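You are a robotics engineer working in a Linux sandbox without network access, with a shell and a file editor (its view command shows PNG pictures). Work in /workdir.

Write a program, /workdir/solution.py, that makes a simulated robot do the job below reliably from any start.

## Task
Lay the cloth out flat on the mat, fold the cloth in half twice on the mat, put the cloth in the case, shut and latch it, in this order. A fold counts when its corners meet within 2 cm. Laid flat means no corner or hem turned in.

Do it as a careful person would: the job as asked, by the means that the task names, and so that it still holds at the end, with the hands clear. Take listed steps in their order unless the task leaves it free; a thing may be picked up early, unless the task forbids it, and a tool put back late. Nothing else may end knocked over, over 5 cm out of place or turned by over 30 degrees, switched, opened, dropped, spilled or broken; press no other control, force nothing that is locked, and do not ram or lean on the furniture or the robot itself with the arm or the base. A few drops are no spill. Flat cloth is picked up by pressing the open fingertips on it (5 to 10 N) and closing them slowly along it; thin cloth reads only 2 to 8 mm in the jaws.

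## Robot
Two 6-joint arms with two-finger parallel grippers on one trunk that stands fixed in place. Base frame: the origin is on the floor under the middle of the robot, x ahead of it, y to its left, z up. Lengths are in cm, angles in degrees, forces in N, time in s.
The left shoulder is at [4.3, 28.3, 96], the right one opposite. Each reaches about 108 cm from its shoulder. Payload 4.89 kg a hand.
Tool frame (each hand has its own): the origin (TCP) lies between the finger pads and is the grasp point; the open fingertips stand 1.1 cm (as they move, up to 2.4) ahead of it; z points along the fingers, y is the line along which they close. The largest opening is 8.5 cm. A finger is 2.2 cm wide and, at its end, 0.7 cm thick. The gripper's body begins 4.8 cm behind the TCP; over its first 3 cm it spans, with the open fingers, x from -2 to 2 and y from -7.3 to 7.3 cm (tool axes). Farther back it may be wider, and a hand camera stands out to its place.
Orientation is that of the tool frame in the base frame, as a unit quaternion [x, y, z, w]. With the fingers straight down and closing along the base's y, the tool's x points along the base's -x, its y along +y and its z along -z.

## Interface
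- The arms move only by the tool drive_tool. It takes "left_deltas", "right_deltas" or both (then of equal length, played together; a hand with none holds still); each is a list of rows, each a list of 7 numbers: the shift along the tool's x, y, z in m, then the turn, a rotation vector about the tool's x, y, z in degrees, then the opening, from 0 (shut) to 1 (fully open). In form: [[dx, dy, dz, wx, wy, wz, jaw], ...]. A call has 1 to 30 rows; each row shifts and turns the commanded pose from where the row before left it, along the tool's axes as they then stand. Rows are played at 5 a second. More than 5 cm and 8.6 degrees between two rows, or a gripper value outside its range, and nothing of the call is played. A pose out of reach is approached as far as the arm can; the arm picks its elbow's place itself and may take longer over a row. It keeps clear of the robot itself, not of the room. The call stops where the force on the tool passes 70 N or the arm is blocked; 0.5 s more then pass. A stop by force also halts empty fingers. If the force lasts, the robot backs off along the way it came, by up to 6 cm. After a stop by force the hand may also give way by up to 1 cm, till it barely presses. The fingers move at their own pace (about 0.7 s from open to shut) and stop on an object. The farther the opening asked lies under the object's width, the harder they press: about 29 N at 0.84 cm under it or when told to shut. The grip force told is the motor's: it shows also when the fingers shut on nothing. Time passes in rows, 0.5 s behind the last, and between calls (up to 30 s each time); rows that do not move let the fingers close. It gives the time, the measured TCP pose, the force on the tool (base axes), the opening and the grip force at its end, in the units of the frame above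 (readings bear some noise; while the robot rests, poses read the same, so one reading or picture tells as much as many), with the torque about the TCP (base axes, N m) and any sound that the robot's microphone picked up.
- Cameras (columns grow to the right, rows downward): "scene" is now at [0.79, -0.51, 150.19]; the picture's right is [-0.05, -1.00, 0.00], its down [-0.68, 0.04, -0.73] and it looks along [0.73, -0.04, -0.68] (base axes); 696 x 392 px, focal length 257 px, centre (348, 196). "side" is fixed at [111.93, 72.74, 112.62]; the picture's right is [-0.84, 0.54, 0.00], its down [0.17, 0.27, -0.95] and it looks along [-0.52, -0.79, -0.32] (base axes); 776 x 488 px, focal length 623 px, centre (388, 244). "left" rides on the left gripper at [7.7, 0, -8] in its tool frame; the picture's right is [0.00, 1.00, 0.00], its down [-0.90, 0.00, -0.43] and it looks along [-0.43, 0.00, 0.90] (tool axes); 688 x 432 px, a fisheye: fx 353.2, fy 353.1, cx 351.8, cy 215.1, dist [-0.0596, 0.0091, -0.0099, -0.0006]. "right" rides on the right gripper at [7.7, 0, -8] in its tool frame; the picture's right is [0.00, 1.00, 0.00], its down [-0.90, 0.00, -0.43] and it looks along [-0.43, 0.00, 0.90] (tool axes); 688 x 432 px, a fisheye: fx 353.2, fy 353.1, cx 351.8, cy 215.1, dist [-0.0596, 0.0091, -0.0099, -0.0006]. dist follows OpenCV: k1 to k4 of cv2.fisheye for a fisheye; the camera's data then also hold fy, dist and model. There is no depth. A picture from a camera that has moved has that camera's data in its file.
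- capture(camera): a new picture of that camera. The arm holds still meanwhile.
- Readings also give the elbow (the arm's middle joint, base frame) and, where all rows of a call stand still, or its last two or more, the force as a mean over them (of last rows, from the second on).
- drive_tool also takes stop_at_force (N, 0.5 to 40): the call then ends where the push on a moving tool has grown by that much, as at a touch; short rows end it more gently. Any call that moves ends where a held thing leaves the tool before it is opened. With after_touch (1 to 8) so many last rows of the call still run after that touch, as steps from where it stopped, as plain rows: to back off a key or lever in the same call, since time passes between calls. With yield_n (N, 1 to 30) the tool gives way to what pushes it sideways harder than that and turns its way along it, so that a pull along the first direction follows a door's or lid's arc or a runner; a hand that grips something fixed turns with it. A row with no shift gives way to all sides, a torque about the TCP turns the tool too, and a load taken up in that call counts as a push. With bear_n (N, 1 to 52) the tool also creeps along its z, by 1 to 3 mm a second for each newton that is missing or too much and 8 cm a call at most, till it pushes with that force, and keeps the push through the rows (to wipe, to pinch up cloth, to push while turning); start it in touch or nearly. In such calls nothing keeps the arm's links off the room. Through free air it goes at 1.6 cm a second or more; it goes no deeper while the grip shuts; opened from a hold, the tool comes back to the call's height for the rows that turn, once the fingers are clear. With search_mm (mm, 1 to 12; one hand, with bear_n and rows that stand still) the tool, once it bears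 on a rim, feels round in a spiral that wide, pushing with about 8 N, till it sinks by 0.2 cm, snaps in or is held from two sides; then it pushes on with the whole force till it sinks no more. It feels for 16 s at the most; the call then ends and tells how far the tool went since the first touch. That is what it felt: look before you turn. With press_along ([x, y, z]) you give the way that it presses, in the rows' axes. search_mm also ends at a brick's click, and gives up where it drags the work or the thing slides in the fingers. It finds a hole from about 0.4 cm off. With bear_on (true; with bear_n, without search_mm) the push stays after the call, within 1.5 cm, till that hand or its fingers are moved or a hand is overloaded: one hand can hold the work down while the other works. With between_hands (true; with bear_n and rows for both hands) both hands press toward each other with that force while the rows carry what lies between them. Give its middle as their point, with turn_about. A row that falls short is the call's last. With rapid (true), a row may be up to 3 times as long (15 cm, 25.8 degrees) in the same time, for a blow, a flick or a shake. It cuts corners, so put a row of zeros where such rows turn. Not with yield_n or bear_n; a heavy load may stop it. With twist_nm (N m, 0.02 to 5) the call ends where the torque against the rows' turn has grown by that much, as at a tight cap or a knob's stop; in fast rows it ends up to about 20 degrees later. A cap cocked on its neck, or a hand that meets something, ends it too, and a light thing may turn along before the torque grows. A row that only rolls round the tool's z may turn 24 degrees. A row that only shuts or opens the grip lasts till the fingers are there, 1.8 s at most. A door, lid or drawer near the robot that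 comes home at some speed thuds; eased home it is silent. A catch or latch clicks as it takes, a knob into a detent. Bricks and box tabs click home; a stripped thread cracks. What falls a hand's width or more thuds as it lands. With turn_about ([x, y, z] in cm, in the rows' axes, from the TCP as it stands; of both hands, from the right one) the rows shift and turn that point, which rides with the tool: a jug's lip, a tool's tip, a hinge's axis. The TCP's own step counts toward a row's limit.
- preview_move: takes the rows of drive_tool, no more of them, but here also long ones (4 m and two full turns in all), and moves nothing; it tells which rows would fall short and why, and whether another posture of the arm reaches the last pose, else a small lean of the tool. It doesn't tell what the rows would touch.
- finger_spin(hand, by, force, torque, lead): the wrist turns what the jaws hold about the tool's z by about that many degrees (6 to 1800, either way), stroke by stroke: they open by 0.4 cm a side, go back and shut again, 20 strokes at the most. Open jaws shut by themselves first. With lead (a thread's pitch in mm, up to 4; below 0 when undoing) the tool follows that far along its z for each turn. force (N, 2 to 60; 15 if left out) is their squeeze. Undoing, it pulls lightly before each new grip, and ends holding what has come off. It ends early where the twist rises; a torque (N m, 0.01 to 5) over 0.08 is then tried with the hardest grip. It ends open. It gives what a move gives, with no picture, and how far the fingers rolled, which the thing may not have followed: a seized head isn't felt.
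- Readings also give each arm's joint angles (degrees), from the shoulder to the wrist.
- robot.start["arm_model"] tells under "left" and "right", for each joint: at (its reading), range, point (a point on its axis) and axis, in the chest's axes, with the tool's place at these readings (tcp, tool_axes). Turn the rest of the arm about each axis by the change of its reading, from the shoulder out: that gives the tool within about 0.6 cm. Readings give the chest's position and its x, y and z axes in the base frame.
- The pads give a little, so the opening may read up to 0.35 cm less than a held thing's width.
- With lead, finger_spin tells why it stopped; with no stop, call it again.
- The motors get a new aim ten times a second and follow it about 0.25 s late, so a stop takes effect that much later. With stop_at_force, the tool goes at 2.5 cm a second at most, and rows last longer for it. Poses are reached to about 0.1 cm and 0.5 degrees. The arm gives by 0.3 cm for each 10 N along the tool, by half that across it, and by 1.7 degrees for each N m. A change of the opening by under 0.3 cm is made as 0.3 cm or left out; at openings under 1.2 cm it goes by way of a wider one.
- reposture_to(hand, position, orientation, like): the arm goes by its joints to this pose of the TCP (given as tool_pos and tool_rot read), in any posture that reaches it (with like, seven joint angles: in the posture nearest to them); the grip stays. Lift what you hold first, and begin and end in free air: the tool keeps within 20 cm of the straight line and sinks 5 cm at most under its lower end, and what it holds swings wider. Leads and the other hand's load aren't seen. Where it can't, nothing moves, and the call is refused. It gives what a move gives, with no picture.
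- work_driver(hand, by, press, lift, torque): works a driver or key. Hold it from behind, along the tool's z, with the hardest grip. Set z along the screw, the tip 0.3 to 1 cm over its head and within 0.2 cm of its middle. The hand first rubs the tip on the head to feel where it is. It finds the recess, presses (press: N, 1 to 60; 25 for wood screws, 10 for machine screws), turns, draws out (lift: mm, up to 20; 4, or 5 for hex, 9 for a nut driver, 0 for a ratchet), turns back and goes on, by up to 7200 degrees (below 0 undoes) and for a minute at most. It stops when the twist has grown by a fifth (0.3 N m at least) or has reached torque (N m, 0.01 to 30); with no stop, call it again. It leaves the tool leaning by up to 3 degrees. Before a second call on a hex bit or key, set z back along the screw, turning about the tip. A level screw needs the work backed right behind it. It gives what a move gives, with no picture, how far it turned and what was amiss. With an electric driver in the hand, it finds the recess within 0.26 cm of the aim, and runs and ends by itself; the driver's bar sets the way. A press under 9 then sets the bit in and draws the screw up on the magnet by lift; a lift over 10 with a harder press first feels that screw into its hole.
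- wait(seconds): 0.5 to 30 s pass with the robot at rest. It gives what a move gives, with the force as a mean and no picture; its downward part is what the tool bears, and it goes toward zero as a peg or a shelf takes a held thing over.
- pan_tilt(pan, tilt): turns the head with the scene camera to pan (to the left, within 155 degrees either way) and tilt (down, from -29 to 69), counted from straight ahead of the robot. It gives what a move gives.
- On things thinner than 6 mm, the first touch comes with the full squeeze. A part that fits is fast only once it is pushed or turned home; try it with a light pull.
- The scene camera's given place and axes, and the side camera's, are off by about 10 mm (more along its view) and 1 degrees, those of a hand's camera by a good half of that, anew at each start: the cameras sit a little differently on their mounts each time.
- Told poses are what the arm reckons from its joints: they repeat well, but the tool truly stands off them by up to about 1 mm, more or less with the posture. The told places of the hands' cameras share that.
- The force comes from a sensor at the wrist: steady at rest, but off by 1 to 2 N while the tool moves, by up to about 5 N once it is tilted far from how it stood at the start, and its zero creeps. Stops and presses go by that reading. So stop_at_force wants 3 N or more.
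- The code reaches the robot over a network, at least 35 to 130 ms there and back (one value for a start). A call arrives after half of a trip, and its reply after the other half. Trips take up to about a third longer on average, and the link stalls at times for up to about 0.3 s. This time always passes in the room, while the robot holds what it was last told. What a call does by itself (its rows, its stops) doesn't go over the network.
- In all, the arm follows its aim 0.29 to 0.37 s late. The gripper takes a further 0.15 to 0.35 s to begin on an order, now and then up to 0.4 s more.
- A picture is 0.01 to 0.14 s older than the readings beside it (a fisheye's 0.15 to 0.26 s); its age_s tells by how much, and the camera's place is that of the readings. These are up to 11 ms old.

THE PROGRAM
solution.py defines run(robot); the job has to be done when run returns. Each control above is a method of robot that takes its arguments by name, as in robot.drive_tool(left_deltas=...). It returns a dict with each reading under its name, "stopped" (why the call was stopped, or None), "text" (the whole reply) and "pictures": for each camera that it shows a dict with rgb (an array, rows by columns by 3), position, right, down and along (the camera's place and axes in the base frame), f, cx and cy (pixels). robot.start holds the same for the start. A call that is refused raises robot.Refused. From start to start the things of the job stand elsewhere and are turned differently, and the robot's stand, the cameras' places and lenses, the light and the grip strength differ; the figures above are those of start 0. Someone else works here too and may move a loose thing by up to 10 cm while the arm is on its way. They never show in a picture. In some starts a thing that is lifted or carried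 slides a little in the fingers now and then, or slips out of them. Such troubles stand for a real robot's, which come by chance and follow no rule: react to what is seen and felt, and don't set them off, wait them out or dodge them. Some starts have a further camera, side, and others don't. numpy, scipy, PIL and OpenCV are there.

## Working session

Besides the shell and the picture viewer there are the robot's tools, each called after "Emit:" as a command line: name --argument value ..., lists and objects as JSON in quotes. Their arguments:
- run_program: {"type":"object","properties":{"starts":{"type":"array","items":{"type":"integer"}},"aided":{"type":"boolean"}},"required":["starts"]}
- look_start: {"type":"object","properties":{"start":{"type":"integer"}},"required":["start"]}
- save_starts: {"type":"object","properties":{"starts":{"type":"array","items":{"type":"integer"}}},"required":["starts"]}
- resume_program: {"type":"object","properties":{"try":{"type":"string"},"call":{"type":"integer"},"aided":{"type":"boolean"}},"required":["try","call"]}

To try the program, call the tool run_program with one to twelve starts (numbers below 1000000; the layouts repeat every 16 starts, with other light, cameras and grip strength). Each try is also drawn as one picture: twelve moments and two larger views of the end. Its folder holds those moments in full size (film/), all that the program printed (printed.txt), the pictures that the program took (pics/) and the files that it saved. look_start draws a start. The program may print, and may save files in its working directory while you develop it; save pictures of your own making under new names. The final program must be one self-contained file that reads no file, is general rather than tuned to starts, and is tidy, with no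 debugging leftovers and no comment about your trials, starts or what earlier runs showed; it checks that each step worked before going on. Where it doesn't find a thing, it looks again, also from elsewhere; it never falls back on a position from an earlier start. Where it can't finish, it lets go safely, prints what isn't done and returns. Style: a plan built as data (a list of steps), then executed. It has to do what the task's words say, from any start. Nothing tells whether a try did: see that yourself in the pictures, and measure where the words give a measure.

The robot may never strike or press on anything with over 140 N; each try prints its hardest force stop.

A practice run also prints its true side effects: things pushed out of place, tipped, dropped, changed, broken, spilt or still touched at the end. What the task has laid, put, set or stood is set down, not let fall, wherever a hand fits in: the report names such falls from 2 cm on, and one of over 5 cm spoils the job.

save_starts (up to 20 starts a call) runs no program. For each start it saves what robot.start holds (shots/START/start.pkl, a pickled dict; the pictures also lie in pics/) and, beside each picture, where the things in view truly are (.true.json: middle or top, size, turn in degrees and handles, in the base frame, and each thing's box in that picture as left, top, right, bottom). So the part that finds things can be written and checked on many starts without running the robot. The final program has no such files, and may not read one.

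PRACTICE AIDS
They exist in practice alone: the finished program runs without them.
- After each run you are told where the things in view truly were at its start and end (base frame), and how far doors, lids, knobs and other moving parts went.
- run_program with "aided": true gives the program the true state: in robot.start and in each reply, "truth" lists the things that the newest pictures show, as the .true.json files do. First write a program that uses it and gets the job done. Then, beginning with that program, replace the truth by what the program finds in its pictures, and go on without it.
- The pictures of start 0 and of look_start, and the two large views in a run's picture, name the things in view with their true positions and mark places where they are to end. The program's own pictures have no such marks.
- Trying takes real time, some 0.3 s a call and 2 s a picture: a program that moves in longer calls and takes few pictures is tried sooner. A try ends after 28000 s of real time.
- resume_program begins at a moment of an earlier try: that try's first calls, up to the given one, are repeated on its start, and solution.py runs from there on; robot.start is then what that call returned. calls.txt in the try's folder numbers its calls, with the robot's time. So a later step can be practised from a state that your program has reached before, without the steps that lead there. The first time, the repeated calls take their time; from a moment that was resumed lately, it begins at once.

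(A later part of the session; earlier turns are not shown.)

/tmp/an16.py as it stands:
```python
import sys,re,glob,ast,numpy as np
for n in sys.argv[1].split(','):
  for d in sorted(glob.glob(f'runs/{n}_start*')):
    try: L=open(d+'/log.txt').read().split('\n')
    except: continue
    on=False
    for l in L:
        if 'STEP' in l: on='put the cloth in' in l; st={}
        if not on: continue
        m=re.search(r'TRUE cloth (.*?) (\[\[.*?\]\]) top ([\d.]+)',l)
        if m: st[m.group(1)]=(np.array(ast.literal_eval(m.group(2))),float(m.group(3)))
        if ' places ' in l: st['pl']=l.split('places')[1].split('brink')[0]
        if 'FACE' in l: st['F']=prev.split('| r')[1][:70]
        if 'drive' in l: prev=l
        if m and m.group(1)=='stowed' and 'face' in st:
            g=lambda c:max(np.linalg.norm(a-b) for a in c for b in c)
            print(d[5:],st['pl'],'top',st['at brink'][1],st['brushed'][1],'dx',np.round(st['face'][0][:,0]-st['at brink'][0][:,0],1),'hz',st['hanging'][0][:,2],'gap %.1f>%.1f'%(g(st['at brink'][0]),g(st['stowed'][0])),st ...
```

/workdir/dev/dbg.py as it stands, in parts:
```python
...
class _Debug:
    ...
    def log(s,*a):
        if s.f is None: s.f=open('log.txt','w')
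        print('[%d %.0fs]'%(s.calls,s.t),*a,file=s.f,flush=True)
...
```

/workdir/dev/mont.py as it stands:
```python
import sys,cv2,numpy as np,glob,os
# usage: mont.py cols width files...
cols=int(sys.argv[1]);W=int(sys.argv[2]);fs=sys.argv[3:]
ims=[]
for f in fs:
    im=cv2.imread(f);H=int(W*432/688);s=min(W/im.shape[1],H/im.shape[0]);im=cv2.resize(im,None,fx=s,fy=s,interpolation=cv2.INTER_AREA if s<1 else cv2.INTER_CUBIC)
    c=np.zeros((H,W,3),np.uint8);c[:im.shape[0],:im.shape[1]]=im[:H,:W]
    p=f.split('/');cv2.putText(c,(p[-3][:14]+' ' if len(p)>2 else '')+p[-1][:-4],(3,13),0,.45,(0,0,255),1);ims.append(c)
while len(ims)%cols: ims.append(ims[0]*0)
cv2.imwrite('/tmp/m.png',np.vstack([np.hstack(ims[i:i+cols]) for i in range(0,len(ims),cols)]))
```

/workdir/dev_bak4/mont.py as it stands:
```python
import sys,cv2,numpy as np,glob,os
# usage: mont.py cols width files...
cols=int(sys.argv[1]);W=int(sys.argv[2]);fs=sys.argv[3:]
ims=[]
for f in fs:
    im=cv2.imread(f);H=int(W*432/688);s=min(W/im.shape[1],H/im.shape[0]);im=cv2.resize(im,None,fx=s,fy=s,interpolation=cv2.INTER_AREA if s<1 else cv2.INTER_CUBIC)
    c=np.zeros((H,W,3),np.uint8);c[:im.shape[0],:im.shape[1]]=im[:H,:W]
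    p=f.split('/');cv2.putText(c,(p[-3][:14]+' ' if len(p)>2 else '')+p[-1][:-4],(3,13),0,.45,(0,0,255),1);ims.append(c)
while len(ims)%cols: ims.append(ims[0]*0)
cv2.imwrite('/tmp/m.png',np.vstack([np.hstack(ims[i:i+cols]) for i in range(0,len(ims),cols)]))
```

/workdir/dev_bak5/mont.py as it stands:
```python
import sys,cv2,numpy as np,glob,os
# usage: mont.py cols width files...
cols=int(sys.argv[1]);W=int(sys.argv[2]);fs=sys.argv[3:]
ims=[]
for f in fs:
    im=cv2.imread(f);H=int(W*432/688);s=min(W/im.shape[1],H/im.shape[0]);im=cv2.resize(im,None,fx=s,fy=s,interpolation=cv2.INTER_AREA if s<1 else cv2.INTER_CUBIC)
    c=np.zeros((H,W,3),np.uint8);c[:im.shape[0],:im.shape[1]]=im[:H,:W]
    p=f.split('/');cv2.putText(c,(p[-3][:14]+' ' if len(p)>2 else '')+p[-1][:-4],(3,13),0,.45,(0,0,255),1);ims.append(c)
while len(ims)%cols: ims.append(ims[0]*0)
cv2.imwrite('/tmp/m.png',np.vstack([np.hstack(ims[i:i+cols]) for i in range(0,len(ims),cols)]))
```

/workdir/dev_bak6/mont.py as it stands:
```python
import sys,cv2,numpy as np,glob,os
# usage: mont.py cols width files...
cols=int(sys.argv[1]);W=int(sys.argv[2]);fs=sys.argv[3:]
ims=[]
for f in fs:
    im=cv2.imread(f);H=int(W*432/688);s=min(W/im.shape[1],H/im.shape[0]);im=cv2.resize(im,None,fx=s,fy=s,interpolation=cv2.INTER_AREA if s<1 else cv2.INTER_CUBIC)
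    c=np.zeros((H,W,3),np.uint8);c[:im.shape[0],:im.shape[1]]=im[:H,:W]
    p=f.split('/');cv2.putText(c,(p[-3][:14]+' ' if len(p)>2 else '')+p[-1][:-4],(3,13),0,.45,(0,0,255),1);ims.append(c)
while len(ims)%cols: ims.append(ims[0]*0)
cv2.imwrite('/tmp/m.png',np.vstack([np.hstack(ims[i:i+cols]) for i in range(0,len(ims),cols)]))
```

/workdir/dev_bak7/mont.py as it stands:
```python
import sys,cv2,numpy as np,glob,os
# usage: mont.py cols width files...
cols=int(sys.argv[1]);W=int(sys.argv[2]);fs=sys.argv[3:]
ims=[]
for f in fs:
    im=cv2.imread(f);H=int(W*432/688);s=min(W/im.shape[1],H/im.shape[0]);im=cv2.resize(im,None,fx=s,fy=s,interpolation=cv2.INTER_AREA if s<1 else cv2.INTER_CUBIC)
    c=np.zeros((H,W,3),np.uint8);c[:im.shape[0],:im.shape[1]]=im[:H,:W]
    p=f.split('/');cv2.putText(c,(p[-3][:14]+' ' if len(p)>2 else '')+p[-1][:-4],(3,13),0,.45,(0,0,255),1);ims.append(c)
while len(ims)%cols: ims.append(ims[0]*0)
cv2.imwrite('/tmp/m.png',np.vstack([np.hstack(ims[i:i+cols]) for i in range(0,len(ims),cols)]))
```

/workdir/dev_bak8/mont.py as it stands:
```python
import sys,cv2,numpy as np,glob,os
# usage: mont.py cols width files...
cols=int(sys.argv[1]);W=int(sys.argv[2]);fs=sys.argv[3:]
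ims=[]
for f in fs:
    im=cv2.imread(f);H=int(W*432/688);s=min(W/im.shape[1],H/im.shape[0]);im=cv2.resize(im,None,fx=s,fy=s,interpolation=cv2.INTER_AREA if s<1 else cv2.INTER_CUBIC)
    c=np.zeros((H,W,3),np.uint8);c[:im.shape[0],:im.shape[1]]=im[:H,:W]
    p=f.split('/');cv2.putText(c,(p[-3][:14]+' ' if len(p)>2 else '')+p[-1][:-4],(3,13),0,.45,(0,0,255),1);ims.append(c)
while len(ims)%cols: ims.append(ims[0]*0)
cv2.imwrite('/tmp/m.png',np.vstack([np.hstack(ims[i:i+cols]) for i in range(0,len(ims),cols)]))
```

```bash
cd /workdir; python3 /tmp/an11.py 103; python3 /tmp/an16.py 103 | cut -c1-200; python3 /tmp/an5.py 103 | cut -c1-420
```

```text
103/100 oh [2.3 2.3] [0.25, 0.25] est 1.53 oh2 [1.7] est2 0.98
      released H [ 0.4  0.4] F [ 1.7 -1.4]
      laid     H [-0.2  0.3] F [-1.8 -2.1] H-F [ 0.5  1.6] max 3.1
      towed    H [-0.2  0.2] F [-1.6 -1.8] H-F [ 0.2  1.4] max 2.6
      stowed   H [ 0.7 -0.2] F [-1.6 -1.1] H-F [ 1.0  0.6] max 2.8
103/101 oh [2.7  2.31] [0.2, 0.2] est 2.37 oh2 None est2 None
      released H [ 0.5  0.3] F [ 0.7 -0.1]
      laid     H [ 0.0  0.5] F [-0.8  0.0] H-F [-0.6  1.3] max 1.9
103/103 oh [2.8 2.6] [0.21, 0.24] est 1.61 oh2 [1.9] est2 2.06
      released H [ 0.2 -0.1] F [ 0.6  0.6]
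      laid     H [ 0.0  0.0] F [-0.4  0.3] H-F [-0.3  0.8] max 1.0
      towed    H [-0.1 -0.1] F [-0.1  0.6] H-F [-0.6  0.2] max 0.9
      stowed   H [-0.1  0.0] F [-0.9  0.8] H-F [ 0.3 -0.3] max 1.4
103/106 oh [3.  3.2] [0.21, 0.21] est 1.62 oh2 [2.2] est2 1.18
      released H [ 0.7  0.1] F [ 0.9 -0.1]
      laid     H [-0.2  0.3] F [-0.5 -0.4] H-F [-0.2  1.0] max 1.4
      towed    H [-0.2  0.2] F [-0.4  0.0] H-F [-0.4  0.9] max 1.2
      stowed   H [ 0.7  0.1] F [-1.3  0.4] H-F [ 0.5  0.2] max 1.5
103/107 oh [2.6 3.4] [0.24, 0.19] est 1.43 oh2 [1.7] est2 1.59
      released H [ 1.0  0.5] F [ 0.8  0.2]
      laid     H [-0.5 -0.2] F [-0.7 -0.1] H-F [ 0.0 -0.0] max 1.2
      towed    H [-0.6 -0.2] F [-0.4  0.2] H-F [-0.2 -0.4] max 1.3
      stowed   H [-0.2 -0.1] F [-1.2  0.2] H-F [ 0.5 -0.9] max 1.6
103/107 oh [2.5 3.2] [0.19, 0.19] est 1.53 oh2 [1.9] est2 1.67
      released H [ 0.1  0.0] F [ 0.7  0.1]
      laid     H [-0.5 -0.1] F [-0.4 -0.2] H-F [-0.0  0.7] max 0.9
      towed    H [-0.5 -0.1] F [-0.4  0.2] H-F [-0.3  0.2] max 0.9
      stowed   H [-0.2 -0.4] F [-1.4  0.6] H-F [ 0.4 -0.2] max 1.5
103/108 oh [2.8 2.7] [0.24, 0.24] est 1.4 oh2 [1.9] est2 2.0
      released H [ 0.5  0.6] F [ 0.2 -0.4]
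      laid     H [-0.4  0.2] F [ 0.1 -0.5] H-F [-0.4  0.5] max 1.6
      towed    H [-0.6  0.0] F [-0.1  0.0] H-F [-0.4  0.2] max 1.3
      stowed   H [-0.5  0.3] F [-0.7  0.3] H-F [ 0.2 -0.1] max 0.9
103/111 oh [2.5 2.9] [0.2, 0.23] est 1.38 oh2 [2.] est2 1.61
      released H [ 0.3  0.4] F [ 0.5 -0.2]
      laid     H [ 0.1  0.3] F [-0.4 -0.1] H-F [-0.4  0.3] max 0.7
      towed    H [-0.1  0.2] F [-0.4  0.1] H-F [-0.6 -0.1] max 0.8
      stowed   H [ 0.1  0.0] F [-1.4  0.4] H-F [ 0.3 -0.2] max 1.5
103/96 oh [2.6 3.2] [0.19, 0.25] est 1.23 oh2 [1.4] est2 2.64
      released H [ 0.1  0.6] F [ 0.5 -0.1]
      laid     H [ 0.6  0.5] F [-0.8  0.3] H-F [-0.5 -0.1] max 1.2
      towed    H [ 0.5  0.2] F [-0.8  0.7] H-F [-0.5 -0.6] max 1.2
      stowed   H [ 0.8 -0.1] F [-1.1  0.2] H-F [ 0.6 -1.5] max 2.5
103/96 oh [2.3  2.11] [0.19, 0.25] est 1.08 oh2 [2.3] est2 2.03
      released H [ 0.3  0.5] F [ 0.9 -0.4]
      laid     H [ 0.2  0.2] F [-1.7 -1.7] H-F [ 0.7  1.1] max 2.7
      towed    H [-0.1  0.0] F [-1.6 -1.6] H-F [ 0.5  0.7] max 2.3
      stowed   H [ 0.3 -0.4] F [-2.3 -1.1] H-F [ 0.8 -0.3] max 2.9
103/97 oh [2.6 2.8] [0.25, 0.25] est 1.57 oh2 [1.4] est2 1.92
      released H [-0.1  0.3] F [-0.2  0.0]
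      laid     H [-0.1 -0.1] F [-0.2  0.8] H-F [-0.3  0.4] max 1.0
      towed    H [-0.8  0.1] F [-0.1  0.9] H-F [-0.7  0.5] max 1.5
      stowed   H [-1.0  0.5] F [-0.5  0.6] H-F [ 0.2  0.2] max 1.1
103/98 oh [2.5 3. ] [0.24, 0.2] est 0.81 oh2 [1.9] est2 2.43
      released H [ 2.6  1.2] F [ 0.8 -0.3]
      laid     H [ 1.6  1.3] F [-1.2  0.3] H-F [-0.3 -0.6] max 2.3
      towed    H [ 1.6  1.4] F [-1.3  0.3] H-F [-0.4 -0.9] max 2.4
      stowed   H [ 1.5  1.8] F [-1.7  0.4] H-F [ 0.6 -1.4] max 2.7
103/99 oh [2.1 2.6] [0.19, 0.19] est 1.27 oh2 [2.01] est2 2.0
      released H [ 0.9  0.4] F [ 2.3 -1.7]
      laid     H [ 0.0  0.0] F [-0.5 -0.3] H-F [-0.1  0.2] max 1.0
      towed    H [-0.2 -0.1] F [-0.3  0.1] H-F [-0.4 -0.2] max 1.0
      stowed   H [-0.1  0.0] F [-2.1 -1.0] H-F [ 1.3 -0.7] max 3.1
103_start100  [14.23] [14.03] [1.7]  top 75.9 76.1 dx [-0.2  0.   0.  -0.1] hz [77.3 78.9 77.6 77.3] gap 2.6>2.8  [57.7 14.1 74.7 90.3 64.6  0.3] w0.25 F[ 2.  -3.4  2.9]  
103_start103  [24.21] [24.91] [1.9]  top 75.6 75.6 dx [-0.2 -0.2 -0.2 -0.2] hz [77.9 78.1 77.7 78. ] gap 0.9>1.4  [57.6  4.9 74.9 90.4 65.   0.9] w0.24 F[ 1.   1.2 -2.3]  
103_start106  [17.35] [16.85] [2.2]  top 75.6 75.9 dx [-0.5 -0.4 -0.1 -0.1] hz [77.8 78.1 78.4 78.5] gap 1.2>1.5  [62.7 11.8 74.7 89.9 65.1 -0.1] w0.24 F[ 0.1  1.1 -0.7]  
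103_start107  [24.39] [25.09] [1.7]  top 76.5 76.5 dx [-0.3 -0.3 -0.2 -0.2] hz [78.9 78.3 77.6 77.6] gap 1.3>1.6  [57.7 15.1 74.7 90.1 65.  -0.3] w0.24 F[-0.9  1.   2.9]  
103_start107  [22.86] [23.46] [1.9]  top 76.7 76.8 dx [-0.5 -0.1 -0.2 -0.3] hz [78.4 78.1 78.2 78. ] gap 0.9>1.5  [57.7 13.6 74.7 90.  65.4  0.2] w0.24 F[-1.2  0.9  3. ]  
103_start108  [9.96] [9.56] [1.9]  top 75.9 75.9 dx [-0.1 -0.1 -0.2 -0.4] hz [78.9 78.7 79.1 79.2] gap 1.3>0.9  [57.7 19.5 74.7 89.9 65.2  0.1] w0.24 F[-0.1  0.9  1.8]  
103_start111  [24.27] [24.97] [2.]  top 75.4 75.5 dx [-0.2 -0.3 -0.4 -0.2] hz [77.9 78.2 78.2 78.2] gap 0.8>1.5  [57.7 15.2 74.7 89.8 65.1 -0.5] w0.23 F[ 0.2 -1.6  2.4]  
103_start96  [14.52] [14.32] [1.4]  top 76.5 76.4 dx [ 0.1 -0.1 -0.1  0. ] hz [77.3 78.6 78.3 77. ] gap 1.2>2.5  [57.5 14.3 74.7 90.  64.7  0.1] w0.19 F[ 0.9 -0.9  1.4]  
103_start96  [12.58] [12.88] [2.3]  top 75.5 76.7 dx [0.  0.1 0.  0. ] hz [77.5 78.2 78.3 78.9] gap 2.3>2.9  [57.5 12.8 74.8 90.2 65.3  0.2] w0.25 F[ 1.5 -1.1  3.5]  
103_start97  [13.73] [13.72] [1.4]  top 76.3 76.3 dx [-0.1 -0.1 -0.1 -0.2] hz [77.3 77.7 77.3 77.3] gap 1.5>1.1  [57.6 13.7 74.7 90.1 65.  -0.1] w0.25 F[1.3 0.9 0.2]  
103_start98  [23.43] [24.23] [1.9]  top 76.9 77.0 dx [-0.3 -0.1 -0.2 -0.2] hz [78.4 77.7 78.  79.5] gap 2.4>2.7  [57.7 14.4 74.7 89.7 65.3 -0.4] w0.24 F[ 3.4  5.7 -0.2]  
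103_start99  [13.75] [14.04] [2.01]  top 76.1 76.6 dx [-0.4 -0.1 -0.1 -0.4] hz [78.8 79.2 78.2 78.7] gap 1.0>3.1  [57.9 14.  74.7 89.4 65.1 -0.6] w0.26 F[-0.9 -1.   0. ]  
00 
   @129 lay the cloth out flat: <0.25> f? | l2/45:.25 <0.40> L31.9 r0/45:.25 S33.5 <0.45> l3/45:.25 S20.3 <0.87> f? | FACE[0.2, 0.17] S24.7 <1.00> f? 
   @316 fold the cloth once: l1/45:.2(14) 
   @374 fold the cloth again: FACE[0.25, 0.25] <0.27> 
   @424 put the cloth in the case: r1/45:.17(15) FACE[0.25] 
   @521 lay the cloth out flat: <0.26> f? | r1/45:.2(7) <0.31> f? | l2/45:.2(5) <0.30> L22.5 l3/45:.2 <0.45> L31.4 r1/45:.2 S31.8 <0.40> l2/45:.2 S18.7 <0.78> f? | FACE[0.25, 0.17] S23.7 <0.96> f? | FACE[0.25, 1.09] FACE[0.2, 0.2] S22.2 <0.94> f? | <0.92> f? | FACE[1.04, 0.2] FACE[0.2, 0.2] S22.9 <0.95> f? | FACE[0.17, 0.17] S24.4 <0.97> f? |
01 
   @127 lay the cloth out flat: <0.30> f? | l2/45:.2 <0.33> L25.0 r0/45:.2 S25.6 <0.49> l3/45:.23 S21.9 <0.77> f? | FACE[0.17, 0.17] S24.4 <0.99> f? 
   @330 fold the cloth once: l3/45:.2(14) 
   @387 fold the cloth again: FACE[0.2, 0.2] <0.27> !!the corners do not meet on the mat!! 
   @446 lay the cloth out flat: f? | l3/45:.17(12) <0.30> L25.5 r2/45:.41 r2/0:.41 r2/-45:.2 S25.1 <0.50> l1/45:.29 l3/0:.0* l1/-45:.2 S25.4 <0.49> f? | l0/45:.2 <0.31> L30.8 r2/45:.2 S33.7 <0.43> l1/45:.32 l1/0:.0* l1/-45:.2 S24.5 <0.66> f? | FACE[0.17, 0.17] S19.3 <0.98> f? | <0.93> f? | FACE[0.17, 0.17] S24.7 <1.00> f? | <1.00> f? 
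   @1034 fold the cloth once: l1/-45:.23(14) 
   @1091 fold the cloth again:
03 
   @130 lay the cloth out flat: <0.27> f? | l2/45:.24 <0.23> L15.7 l0/45:.21 <0.39> L24.7 r3/45:.21 S27.9 <0.44> l0/45:.24 S18.2 <0.74> f? | FACE[0.15, 0.15] S24.4 <0.99> f? 
   @378 fold the cloth once: l1/45:.24(14) 
   @436 fold the cloth again: FACE[0.21, 0.24] <0.27> 
   @486 put the cloth in the case: r2/45:.21(18) FACE[0.24] 
   @580 lay the cloth out flat: <0.27> f? | r3/45:.21(9) <0.26> f? | l2/45:.24(5) <0.24> L18.5 l0/45:.24 <0.40> L26.1 r2/45:.24 S30.8 <0.42> l1/45:.0* l1/0:.0* l1/-45:.0* l1/45:.0* !!the fingers did not get hold of the cloth!! 
   @887 lay the cloth out flat: <0.21> f? | l2/45:.27(6) <0.22> L21.4 l0/45:.33 l0/0:.33 l0/-45:.21 <0.30> L19.9 l2/45:.09* l2/0:.36 l2/-45:.36
04 
   @128 lay the cloth out flat: <0.27> f? | l2/45:.2 <0.35> L27.9 r0/45:.2 S30.3 <0.52> l3/45:.59 l1/0:.0* l1/-45:.2 S25.0 <0.83> f? | FACE[0.2, 0.16] S24.4 <1.00> f? 
   @390 fold the cloth once: l2/-45:.2(14) 
   @448 fold the cloth again: FACE[0.23, 0.23] !!the free edge does not lie straight!! 
   @496 lay the cloth out flat: <0.27> f? | l1/45:.2 <0.41> L29.5 r3/45:.23 S28.4 <0.42> l2/45:.0* l2/0:.2 S18.8 <0.29> f? | l2/45:.23 <0.22> L22.0 l3/45:.16 <0.44> L26.0 r1/45:.12* r1/0:.2 S21.7 <0.36> l0/45:.2 S12.8 <0.39> f? | l0/45:.2 <0.40> L28.2 r2/45:.2 S30.9 <0.43> l3/45:.2 S20.3 <0.45> f? | l2/45:.31 l2/0:.27(6) <0.30> L19.6 l0/45:.27
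06 
   @126 lay the cloth out flat: <0.25> f? | l3/45:.28 <0.28> L22.9 l2/45:.21 <0.41> L29.2 r0/45:.21 S29.1 <0.46> l1/45:.21 S20.8 <0.86> f? | FACE[0.17, 0.17] S24.2 <1.00> f? | FACE[0.17, 0.17] S24.6 <1.00> f? 
   @444 fold the cloth once: l3/45:.21(13) 
   @504 fold the cloth again: FACE[0.21, 0.21] <0.28> 
   @555 put the cloth in the case: r3/45:.17(17) FACE[0.24] 
   @653 lay the cloth out flat: <0.26> f? | r3/45:.21(8) <0.30> f? | l3/45:.28 <0.44> L26.7 r0/45:.21 S26.3 <0.75> <0.75> f? | FACE[0.21, 0.17] S19.3 <0.94> f? | <0.98> f? | FACE[0.21, 0.21] S24.3 <0.99> f? | <1.00> f? 
   @1004 fold the cloth once: l3/45:.21(13) 
   @1062 fold the cloth again: FACE[0.21, 0.24]
07 
   @120 lay the cloth out flat: <0.25> f? | l2/45:.24 <0.35> L27.1 r0/45:.19 S29.2 <0.38> l3/45:.24 S17.1 <0.83> f? | FACE[0.16, 0.16] S24.0 <1.00> f? 
   @311 fold the cloth once: l2/45:.19(14) 
   @365 fold the cloth again: FACE[0.24, 0.19] <0.27> 
   @414 put the cloth in the case: r0/45:.19(17) FACE[0.24] 
   @502 lay the cloth out flat: <0.27> f? | r0/45:.16(9) <0.29> f? | l1/45:.24 <0.41> L28.8 r0/45:.19 S27.7 <0.53> l1/45:.24 S19.9 <0.77> f? | FACE[0.16, 0.16] S23.9 <0.99> f? 
   @745 fold the cloth once: l2/45:.24(14) 
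   @801 fold the cloth again: FACE[0.19, 0.19] <0.27> 
   @850 put the cloth in the case: r1/45:.19(17) FACE[0.24] 
   @945 lay the cloth out flat: <0.27> f? | r1/45:.19(9) <0.27> f? | l3/45:.19 <0.29> L16.2 l1/45:.19(9) <0.40> L24.5 r2/45:.24
08 
   @126 lay the cloth out flat: <0.34> f? | l3/45:.29 <0.40> L27.3 r0/45:.2 S29.7 <0.45> l0/45:.2 S16.6 <0.46> f? | l1/45:.36 l1/0:.36 l1/-45:.29 <0.47> L25.9 r3/45:.2 S26.9 <0.41> l2/45:.0* l2/0:.16 S22.5 <0.92> f? | FACE[0.16, 0.2] S24.3 <0.99> f? 
   @533 fold the cloth once: l0/0:.24(14) 
   @591 fold the cloth again: FACE[0.24, 0.24] <0.27> 
   @640 put the cloth in the case: r0/0:.2(18) FACE[0.24] 
   @736 lay the cloth out flat: <0.27> f? | r0/0:.2(9) <0.27> f? | l0/45:.24 <0.44> L31.9 r2/45:.2 S32.4 <0.45> l3/45:.2 S19.7 <0.86> f? | FACE[0.2, 0.2] S24.5 <1.00> f? 
   @980 fold the cloth once: l1/45:.2(14) 
   @1038 fold the cloth again: FACE[0.2, 0.29] !!the free edge does not lie straight!! 
   @1087 lay the cloth out flat: <0.28> f? |
11 
   @128 lay the cloth out flat: <0.26> f? | l2/45:.23 <0.35> L22.9 l0/45:.2 <0.43> L29.1 r2/45:.2 S28.2 <0.45> l1/45:.2 S20.7 <0.86> f? | FACE[0.16, 0.16] S24.6 <1.00> f? 
   @383 fold the cloth once: l3/45:.2(14) 
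   @441 fold the cloth again: FACE[0.2, 0.23] <0.26> 
   @492 put the cloth in the case: r3/45:.2(18) FACE[0.23] 
   @586 lay the cloth out flat: <0.27> f? | r3/45:.2(8) <0.28> f? | l0/45:.85 l0/0:.23 <0.32> L27.7 r2/45:.12 r2/0:.2(6) S27.0 <0.40> l1/45:.2 S14.1 <0.51> f? | l0/45:.2 <0.42> L33.9 r2/45:.23 S34.2 <0.48> l1/45:.2 S20.7 <0.85> f? | FACE[0.16, 0.16] S25.0 <1.00> f? | <1.00> f? | FACE[0.16, 0.16] S24.4 <1.00> f? |
96 
   @120 lay the cloth out flat: <0.30> f? | l0/45:.25 <0.35> L25.6 r2/45:.25 S24.5 <0.48> l3/45:.25 S21.7 <0.83> f? | FACE[0.15, 0.19] S24.1 <1.00> f? 
   @323 fold the cloth once: l3/45:.19(14) 
   @379 fold the cloth again: FACE[0.19, 0.25] <0.27> 
   @428 put the cloth in the case: r1/45:.15(17) FACE[0.19] !!the cloth has come unfolded in the case!! 
   @526 lay the cloth out flat: <0.27> f? | r1/45:.19(9) <0.28> f? | l3/45:.4 l3/0:.28 <0.35> L27.7 r1/45:.25 S28.3 <0.45> l0/45:.19 S19.5 <0.81> f? | FACE[0.15, 0.15] S24.5 <0.99> f? | <0.99> f? | FACE[0.15, 0.15] S24.5 <1.00> f? | <1.00> f? 
   @865 fold the cloth once: l3/45:.19(13) 
   @923 fold the cloth again: FACE[0.19, 0.25] <0.27> 
   @973 put the cloth in the case: r3/45:.19(15) FACE[0.25] 
   @1067 lay the cloth out flat: <0.27> f? | r3/45:.19(7)
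97 
   @124 lay the cloth out flat: <0.25> f? | l2/45:.2 <0.31> L22.5 l0/45:.17 <0.53> L25.9 r2/45:.2 S27.6 <0.43> l0/45:.48 l0/0:.2 S19.5 <0.78> f? | FACE[0.17, 0.17] S24.6 <1.00> f? | <1.00> f? 
   @419 fold the cloth once: l0/0:.2(14) !!the fingers did not take the cloth by its ver!! 
   @462 lay the cloth out flat: <0.88> f? | FACE[0.17, 0.17] S24.6 <1.00> f? 
   @516 fold the cloth once: l0/0:.25(14) 
   @572 fold the cloth again: FACE[0.25, 0.25] <0.27> 
   @621 put the cloth in the case: r1/0:.17(18) FACE[0.25] 
   @710 lay the cloth out flat: <0.27> f? | r1/0:.2(9) <0.29> f? | l1/45:.2 <0.43> L21.8 l3/45:.0* l3/0:.2 <0.37> L27.1 r1/45:.2 S30.2 <0.39> l2/45:.2 S22.7 <0.68> f? | FACE[0.17, 0.17] S24.6 <1.00> f? 
   @1032 fold the cloth once: l2/45:.2(14) 
   @1084 fold the cloth again:
98 
   @133 lay the cloth out flat: <0.25> f? | l2/45:.36 l2/0:.24 <0.37> L28.6 r0/45:.24 S31.1 <0.37> l1/45:.2(5) S17.4 <0.79> f? | FACE[0.2, 0.16] S22.4 <1.00> f? 
   @356 fold the cloth once: l2/45:.24(13) 
   @413 fold the cloth again: FACE[0.24, 0.2] <0.26> 
   @464 put the cloth in the case: r3/45:.16(16) FACE[0.24] 
   @558 lay the cloth out flat: <0.27> f? | r3/45:.2(7) <0.32> f? | l2/45:.2 <0.30> L29.1 r0/45:.16 S29.3 <0.53> l3/45:.2 S23.2 <0.75> f? | FACE[0.24, 0.16] S25.1 <1.00> f? | <0.99> f? | FACE[0.16, 0.16] S24.6 <1.00> f? | <0.99> f? | FACE[0.16, 0.16] S24.5 <1.00> f? | <0.99> f? | FACE[0.16, 0.16] S23.9 <1.00> f? | <1.00> f? |
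99 
   @154 lay the cloth out flat: <0.32> f? | l2/45:.19 <0.32> L26.9 r0/45:.16 S24.0 <0.42> l1/45:.19 S13.8 <0.67> f? | FACE[0.16, 0.16] S24.3 <0.98> f? | FACE[0.16, 0.16] S24.4 <0.99> f? | FACE[0.16, 0.16] S24.2 <0.99> f? | <0.91> f? | FACE[0.16, 0.19] S20.9 <1.00> f? 
   @606 fold the cloth once: l1/45:.19(13) 
   @663 fold the cloth again: FACE[0.19, 0.19] <0.27> 
   @714 put the cloth in the case: r1/45:.19(18) FACE[0.26] 
   @808 lay the cloth out flat: <0.27> f? | r1/45:.19(7) <0.30> f? | l3/45:.16 <0.39> L27.0 r1/45:.16 S29.2 <0.47> l0/45:.32 l2/0:.19 S22.3 <0.65> f? | FACE[0.16, 0.16] S19.9 <0.98> f? |
parity 0 turn 0 9 miss 0 thick 3
parity 0 turn 45 61 miss 3 thick 9
parity 1 turn 0 8 miss 4 thick 1
parity 1 turn 45 44 miss 5 thick 4
```

```bash
cd /workdir; cat > /tmp/ph.py <<'EOF'
# list fold photos of cycle k for a run
import sys,re
out=[]
for a in sys.argv[1:]:
    run,s,k=a.split(':'); d=f'runs/{run}_start{s}'
    cyc=[];on=False
    for l in open(d+'/log.txt'):
        if 'STEP fold the cloth once' in l: cyc.append([]); on=True
        if 'STEP put' in l or 'STEP lay' in l: on=False
        m=re.search(r'saved (d\d+_(photo|hemboth))',l)
        if on and m: cyc[-1].append(d+'/'+m[1]+'.jpg')
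    cyc=[c for c in cyc if c]
    c=cyc[int(k)]
    sel=[c[i] if i<len(c) else c[-1] for i in (1,2,4,5,6,7,8,9)]
    out+=sel
print(' '.join(out))
EOF
python3 dev/mont.py 8 248 $(python3 /tmp/ph.py 103:100:0 103:99:0 103:96:1 103:98:0 103:104:0 103:108:1)
```

```text
(no output)
```

View /tmp/m.png

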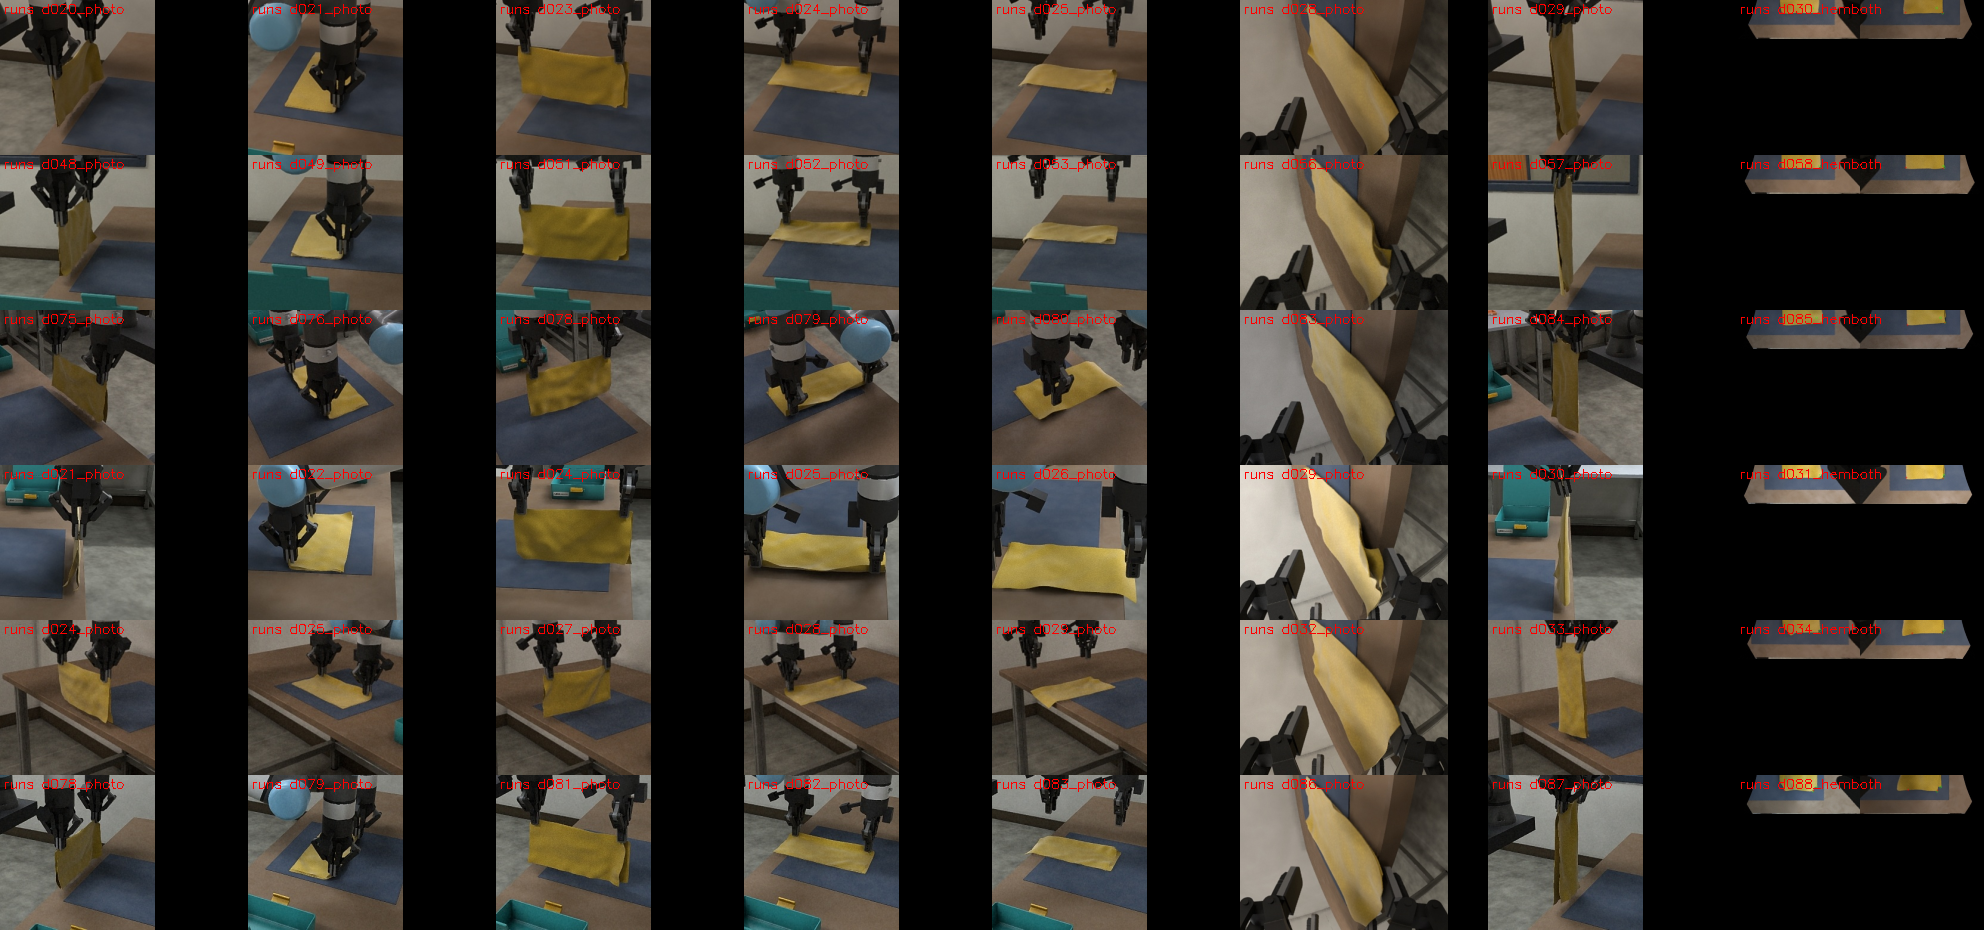

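```bash
cd /workdir; cat > /tmp/an17.py <<'EOF'
# per stage: true corners in order (near-right, far-right, near-left, far-left of the flat cloth)
import re,sys,numpy as np
from ast import literal_eval as L
for a in sys.argv[1:]:
    run,s,k=a.split(':'); d=f'runs/{run}_start{s}'; n=-1; on=False; last=None
    print('==',a,'   H lower | H upper | F lower | F upper')
    for l in open(d+'/log.txt'):
        m=re.search(r'TRUE cloth (.*?) (\[\[.*?\]\])',l)
        if 'STEP lay' in l: on=False
        if 'ends' in l and on: print('   ',l.strip()[:60])
        if not m: continue
        K=np.array(L(m[2])); t=m[1]
        if t=='pinched':
            n+=1; on=n==int(k)
            left=np.argsort(-K[:,1])[:2]; right=np.argsort(-K[:,1])[2:]
            o=[*right[np.argsort(K[right,0])],*left[np.argsort(K[left,0])]]
            if on: print('%-12s'%'flat',' | '.join('%5.1f %5.1f %5.1f'%tuple(p) for p in last[o]))
        if on: print('%-12s'%t,' | '.join('%5.1f %5.1f %5.1f'%tuple(p) for p in K[o]))
        last=K
EOF
python3 /tmp/an17.py 103:100:0 103:99:0 103:96:1 103:98:0 103:104:0 103:108:1 | grep -v "brushed\|near brink\|drawn\|look\|pinched\|set down"
```

```text
== 103:100:0    H lower | H upper | F lower | F upper
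flat          65.1 -13.5  74.4 |  92.9 -14.0  74.3 |  65.4  14.1  74.3 |  93.0  13.0  74.3
lifted        79.0 -13.6  75.8 |  79.6 -13.9  75.8 |  80.8  13.9  76.3 |  82.6  12.1  76.8
before comb   60.6 -13.4  75.2 |  61.2 -13.6  75.3 |  61.8  14.3  75.7 |  64.0  12.4  76.3
fold 1        69.6 -13.5  74.5 |  69.7 -13.8  74.3 |  69.6  14.2  74.3 |  71.3  12.0  74.2
lifted        79.8 -13.3  75.8 |  80.5 -13.6  75.9 |  80.1  14.4  76.2 |  81.6  12.1  77.2
turned        59.3  -1.5  75.4 |  58.7  -3.0  75.4 |  86.8  -4.1  75.9 |  84.4  -5.2  76.8
down          58.8   3.7  74.1 |  58.6   3.3  74.1 |  86.7   3.4  74.3 |  85.1   4.7  75.4
released      56.5   7.8  72.5 |  56.1   7.4  72.9 |  83.8   7.4  74.3 |  82.1   8.8  75.4
at brink      56.5   7.8  72.5 |  56.1   7.4  72.9 |  83.8   7.4  74.3 |  82.1   8.8  75.4
face          55.7   7.9  75.4 |  55.5   7.5  75.6 |  83.4   7.3  74.3 |  81.8   8.7  75.4
hanging       62.3 -10.8 104.2 |  62.3 -11.1 104.1 |  61.6 -11.5  76.4 |  63.4  -9.3  77.7
half laid     78.3 -10.8  85.8 |  78.4 -11.1  85.9 |  68.0 -11.4  74.3 |  69.8  -9.3  74.2
    [204 411s] ends [ 68.18   1.81  68.18 -11.29] [array([78.65,
over          68.9 -11.5  77.4 |  68.8 -11.8  77.5 |  68.0 -11.4  74.3 |  69.8  -9.3  74.2
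laid          68.3 -11.8  74.3 |  68.5 -12.1  74.5 |  68.0 -11.4  74.3 |  69.8  -9.3  74.2
towed         70.5   8.8  74.3 |  70.7   9.0  74.5 |  70.1   8.3  74.3 |  68.3   9.9  74.2
at brink      70.5   8.8  74.3 |  70.7   9.0  74.5 |  70.1   8.3  74.3 |  68.3   9.9  74.2
face          70.4   8.8  74.3 |  70.5   9.1  74.6 |  70.1   8.4  74.3 |  68.3   9.9  74.2
hanging       68.8   9.2  77.3 |  69.5   9.3  77.3 |  68.4   8.6  77.6 |  66.4  10.1  78.9
over the wall  86.8 -37.7  76.7 |  86.4 -36.8  76.6 |  87.1 -37.4  77.0 |  88.0 -38.7  78.8
stowed        83.4 -37.9  74.6 |  83.2 -37.2  74.5 |  83.3 -37.8  74.7 |  82.2 -39.4  75.9
== 103:99:0    H lower | H upper | F lower | F upper
flat          66.6 -13.5  75.2 |  93.5 -13.3  75.2 |  66.2  13.8  74.3 |  92.8  12.3  76.0
lifted        79.0 -13.4  76.2 |  80.8 -13.7  76.3 |  81.0  13.9  76.1 |  82.4  12.1  77.2
before comb   59.8 -13.2  75.6 |  61.4 -13.5  75.7 |  61.4  14.1  75.6 |  63.0  12.3  76.8
fold 1        69.9 -13.4  75.3 |  69.9 -13.6  74.3 |  69.7  14.0  74.3 |  71.4  12.0  74.3
lifted        79.2 -13.3  76.1 |  80.4 -13.6  76.2 |  80.7  14.0  76.1 |  81.7  11.7  77.8
turned        59.6  -0.9  75.7 |  59.1  -2.4  75.7 |  86.8  -3.2  75.7 |  84.4  -4.4  77.4
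down          58.9   3.9  74.1 |  58.7   3.5  74.6 |  86.6   3.2  74.4 |  84.3   4.9  75.6
released      57.1   8.2  72.2 |  56.2   7.8  72.8 |  83.6   7.2  74.4 |  81.3   8.9  75.6
at brink      57.1   8.2  72.2 |  56.2   7.8  72.8 |  83.6   7.2  74.4 |  81.3   8.9  75.6
face          55.8   8.3  75.4 |  55.5   8.2  75.6 |  83.3   7.0  74.4 |  81.0   8.8  75.6
hanging       62.2 -10.5 104.2 |  62.3 -10.6 104.2 |  62.7 -11.2  76.6 |  63.4  -9.0  78.4
half laid     78.2 -10.5  85.9 |  78.3 -10.6  86.0 |  68.1 -11.8  74.3 |  68.6 -11.6  74.3
    [356 700s] ends [ 68.13   1.79  67.93 -11.51] [array([78.61,
over          68.8 -11.6  77.4 |  68.6 -11.7  77.6 |  68.1 -11.9  74.3 |  68.6 -11.6  74.3
laid          68.4 -12.0  74.4 |  68.4 -12.0  75.1 |  68.1 -11.9  74.3 |  68.6 -11.6  74.2
towed         69.7   8.4  74.4 |  69.6   8.6  75.0 |  69.8   7.9  74.3 |  69.9   8.2  74.3
at brink      69.7   8.4  74.4 |  69.6   8.6  75.0 |  69.8   7.9  74.3 |  69.9   8.2  74.3
face          69.3   8.4  74.4 |  69.2   8.6  75.0 |  69.7   7.9  74.3 |  69.8   8.3  74.3
hanging       67.9   8.6  78.7 |  69.3   8.8  78.8 |  66.5   8.1  78.2 |  64.7   9.7  79.2
over the wall  87.5 -39.6  79.4 |  86.5 -39.4  78.3 |  88.4 -39.3  79.1 |  88.5 -41.2  80.8
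stowed        81.9 -39.3  74.9 |  81.9 -39.4  74.5 |  83.1 -39.6  75.1 |  82.1 -41.7  76.6
== 103:96:1    H lower | H upper | F lower | F upper
flat          66.7 -15.3  74.3 |  94.2 -13.6  74.3 |  65.0  12.1  74.3 |  92.0  13.4  75.6
lifted        80.3 -13.9  76.0 |  80.5 -14.2  75.7 |  78.9  13.3  76.0 |  81.4  12.7  76.9
before comb   61.5 -13.6  75.7 |  61.7 -13.9  75.3 |  59.8  13.7  75.6 |  62.6  13.1  76.4
fold 1        69.5 -13.8  74.4 |  69.5 -13.9  74.3 |  69.5  13.6  74.4 |  69.5  13.9  74.3
lifted        79.5 -13.6  75.9 |  79.7 -13.8  75.7 |  78.4  13.7  76.1 |  81.0  13.2  76.8
turned        59.0  -3.5  75.6 |  58.6  -3.6  75.1 |  86.4  -2.9  75.7 |  85.7  -4.8  76.5
down          58.8   3.3  74.1 |  58.5   2.7  74.2 |  86.5   3.5  74.5 |  85.8   3.8  75.9
released      56.2   7.4  73.0 |  55.9   6.9  73.0 |  83.7   7.8  74.5 |  82.8   8.2  75.9
at brink      56.2   7.4  73.0 |  55.9   6.9  73.0 |  83.7   7.8  74.5 |  82.8   8.2  75.9
face          55.8   7.5  75.2 |  55.4   7.2  75.5 |  83.5   7.6  74.5 |  82.6   8.0  75.9
hanging       62.1 -10.9 103.9 |  62.2 -11.2 104.1 |  61.6 -11.5  76.3 |  63.4 -10.7  76.8
half laid     78.3 -10.9  85.5 |  78.3 -11.2  85.8 |  68.0 -12.3  74.5 |  69.7 -10.7  74.3
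    [488 959s] ends [ 67.13   1.05  68.03 -12.25] [array([78.54,
over          69.0 -12.3  77.2 |  68.7 -12.6  77.6 |  68.0 -12.3  74.4 |  69.7 -10.7  74.3
laid          68.3 -12.6  74.5 |  68.1 -12.8  74.6 |  68.0 -12.4  74.3 |  69.7 -10.7  74.2
towed         69.3   7.2  74.6 |  69.3   7.3  74.7 |  69.4   6.9  74.3 |  67.8   8.5  74.2
at brink      69.3   7.2  74.6 |  69.3   7.3  74.7 |  69.4   6.9  74.3 |  67.8   8.5  74.2
face          69.4   7.3  74.7 |  69.3   7.4  74.8 |  69.4   6.9  74.3 |  67.8   8.5  74.2
hanging       69.2   7.5  78.2 |  69.2   7.7  78.3 |  67.6   7.5  77.5 |  66.1   8.9  78.9
over the wall  86.7 -38.3  79.1 |  86.4 -38.0  79.2 |  87.6 -37.7  79.1 |  87.6 -39.8  80.4
stowed        81.9 -39.2  74.5 |  81.5 -38.9  74.5 |  82.6 -38.7  74.8 |  81.5 -41.0  76.1
== 103:98:0    H lower | H upper | F lower | F upper
flat          66.1 -22.5  75.9 |  93.0 -23.0  74.7 |  65.0   3.6  74.3 |  91.8   4.2  75.0
lifted        77.2 -22.2  76.6 |  79.5 -23.4  75.9 |  80.2   3.9  76.3 |  82.1   3.3  76.8
before comb   59.0 -19.4  76.0 |  61.2 -20.5  75.4 |  61.3   6.9  75.7 |  63.6   6.2  76.2
fold 1        70.2 -19.4  76.0 |  69.6 -20.6  74.3 |  69.7   7.1  74.3 |  70.3   7.2  74.3
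lifted        77.6 -19.5  76.7 |  79.6 -20.8  76.0 |  80.2   6.8  76.2 |  82.2   6.1  76.5
turned        60.0  -0.5  76.1 |  58.2  -2.3  75.4 |  85.9  -3.9  75.7 |  85.4  -4.5  75.7
down          60.1   5.4  74.1 |  58.1   3.3  74.5 |  86.0   3.3  75.1 |  85.4   3.5  75.6
released      58.2   8.8  72.5 |  55.6   7.6  72.7 |  83.2   7.5  75.1 |  82.4   7.8  75.5
at brink      58.2   8.8  72.5 |  55.6   7.6  72.7 |  83.2   7.5  75.1 |  82.4   7.8  75.5
face          57.4   9.1  74.7 |  54.9   8.9  75.9 |  82.8   7.6  75.1 |  82.0   7.8  75.5
hanging       61.7  -9.8 102.3 |  62.4 -10.0 104.6 |  62.5 -10.2  76.5 |  63.8 -10.8  77.5
half laid     78.5  -9.7  84.1 |  78.2 -10.0  86.6 |  68.0 -11.6  74.3 |  69.0 -11.9  74.3
    [214 450s] ends [ 67.95   1.5   67.85 -11.5 ] [array([78.62,
over          70.0 -10.7  76.3 |  68.1 -10.9  78.0 |  68.0 -11.6  74.3 |  69.1 -11.9  74.3
laid          69.5 -10.6  74.5 |  67.9 -11.9  75.5 |  67.8 -11.7  74.3 |  69.0 -12.0  74.3
towed         68.2   9.7  74.3 |  69.6   8.1  75.1 |  69.7   7.8  74.1 |  70.0   9.1  74.1
at brink      68.2   9.7  74.3 |  69.6   8.1  75.1 |  69.7   7.8  74.1 |  70.0   9.1  74.1
face          68.0   9.8  74.3 |  69.3   8.1  75.0 |  69.5   7.8  74.1 |  69.9   9.0  74.1
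hanging       67.8  10.5  79.5 |  68.8   8.1  78.4 |  65.6   9.9  78.0 |  65.7  10.4  77.7
over the wall  86.6 -50.2  78.7 |  86.2 -48.4  76.5 |  88.3 -48.7  77.5 |  88.7 -50.3  77.6
stowed        80.8 -50.1  74.7 |  82.6 -48.6  74.5 |  82.9 -49.1  76.0 |  83.3 -50.8  75.6
== 103:104:0    H lower | H upper | F lower | F upper
flat          65.1 -17.8  74.5 |  92.8 -18.4  74.3 |  65.0   9.5  74.3 |  92.9   9.3  74.3
lifted        77.6 -17.5  76.4 |  79.7 -18.4  76.0 |  79.9   9.6  76.6 |  82.3   7.9  76.6
before comb   59.7 -16.2  75.9 |  61.4 -17.1  75.5 |  61.5  10.9  76.1 |  63.5   9.5  76.0
fold 1        69.7 -16.6  74.6 |  69.6 -17.3  74.3 |  69.8  10.7  74.3 |  69.6  10.2  74.3
lifted        78.9 -16.5  76.3 |  80.5 -17.4  76.0 |  79.8  10.8  76.5 |  79.7  10.0  76.0
turned        59.7  -1.0  76.0 |  58.3  -3.2  75.8 |  86.7  -2.7  76.2 |  85.7  -2.3  75.6
down          59.5   4.3  74.1 |  58.4   3.4  74.1 |  86.9   4.0  74.3 |  86.1   3.2  74.3
released      56.8   8.5  72.8 |  55.7   7.7  72.5 |  83.7   7.7  74.3 |  82.9   7.3  74.3
at brink      56.8   8.5  72.8 |  55.7   7.7  72.5 |  83.7   7.7  74.3 |  82.9   7.3  74.3
face          56.2   8.7  75.3 |  55.2   7.9  75.9 |  83.6   7.6  74.3 |  82.7   7.2  74.3
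hanging       62.1  -9.8 104.2 |  62.4 -10.6 105.0 |  62.4 -11.3  76.9 |  62.9 -11.8  77.4
half laid     78.4  -9.9  85.6 |  78.3 -10.7  86.5 |  68.0 -11.2  74.3 |  68.9 -11.9  74.3
    [234 484s] ends [ 67.76  -0.49  67.96 -11.09] [array([78.61,
== 103:108:1    H lower | H upper | F lower | F upper
flat          65.3  -3.8  74.3 |  92.9  -4.6  74.5 |  65.5  23.4  74.3 |  93.0  22.7  74.3
lifted        79.4  -3.7  76.3 |  80.8  -4.8  76.6 |  78.8  23.5  76.4 |  81.8  21.5  76.2
before comb   60.9  -4.2  75.6 |  62.3  -5.4  76.0 |  60.6  23.0  75.9 |  63.1  21.2  75.6
fold 1        70.0  -4.7  74.4 |  69.9  -5.6  74.3 |  69.8  22.5  74.4 |  69.9  22.0  74.3
lifted        80.0  -4.3  76.3 |  80.4  -5.6  76.5 |  79.7  22.8  76.4 |  81.3  21.3  76.0
turned        60.0  -2.9  75.8 |  58.7  -4.4  75.8 |  87.1  -2.4  76.0 |  85.4  -4.4  75.5
down          59.4   3.3  74.1 |  58.5   3.3  74.4 |  86.9   3.6  74.3 |  86.0   3.5  74.4
released      56.7   7.6  73.3 |  55.8   7.6  73.0 |  84.0   7.6  74.3 |  82.7   7.0  74.3
at brink      56.7   7.6  73.3 |  55.8   7.6  73.0 |  84.0   7.6  74.3 |  82.7   7.0  74.3
face          56.3   8.2  75.0 |  55.5   8.0  75.5 |  83.9   7.6  74.3 |  82.6   7.0  74.3
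hanging       62.1  -4.5 103.7 |  62.3  -4.7 104.4 |  60.4  -5.9  76.1 |  62.7  -5.7  77.0
half laid     78.4  -4.4  85.2 |  78.3  -4.6  86.0 |  66.9  -3.5  74.3 |  68.4  -4.8  74.3
    [519 1075s] ends [67.37  6.84 67.07 -3.56] [array([78.65,  6
```

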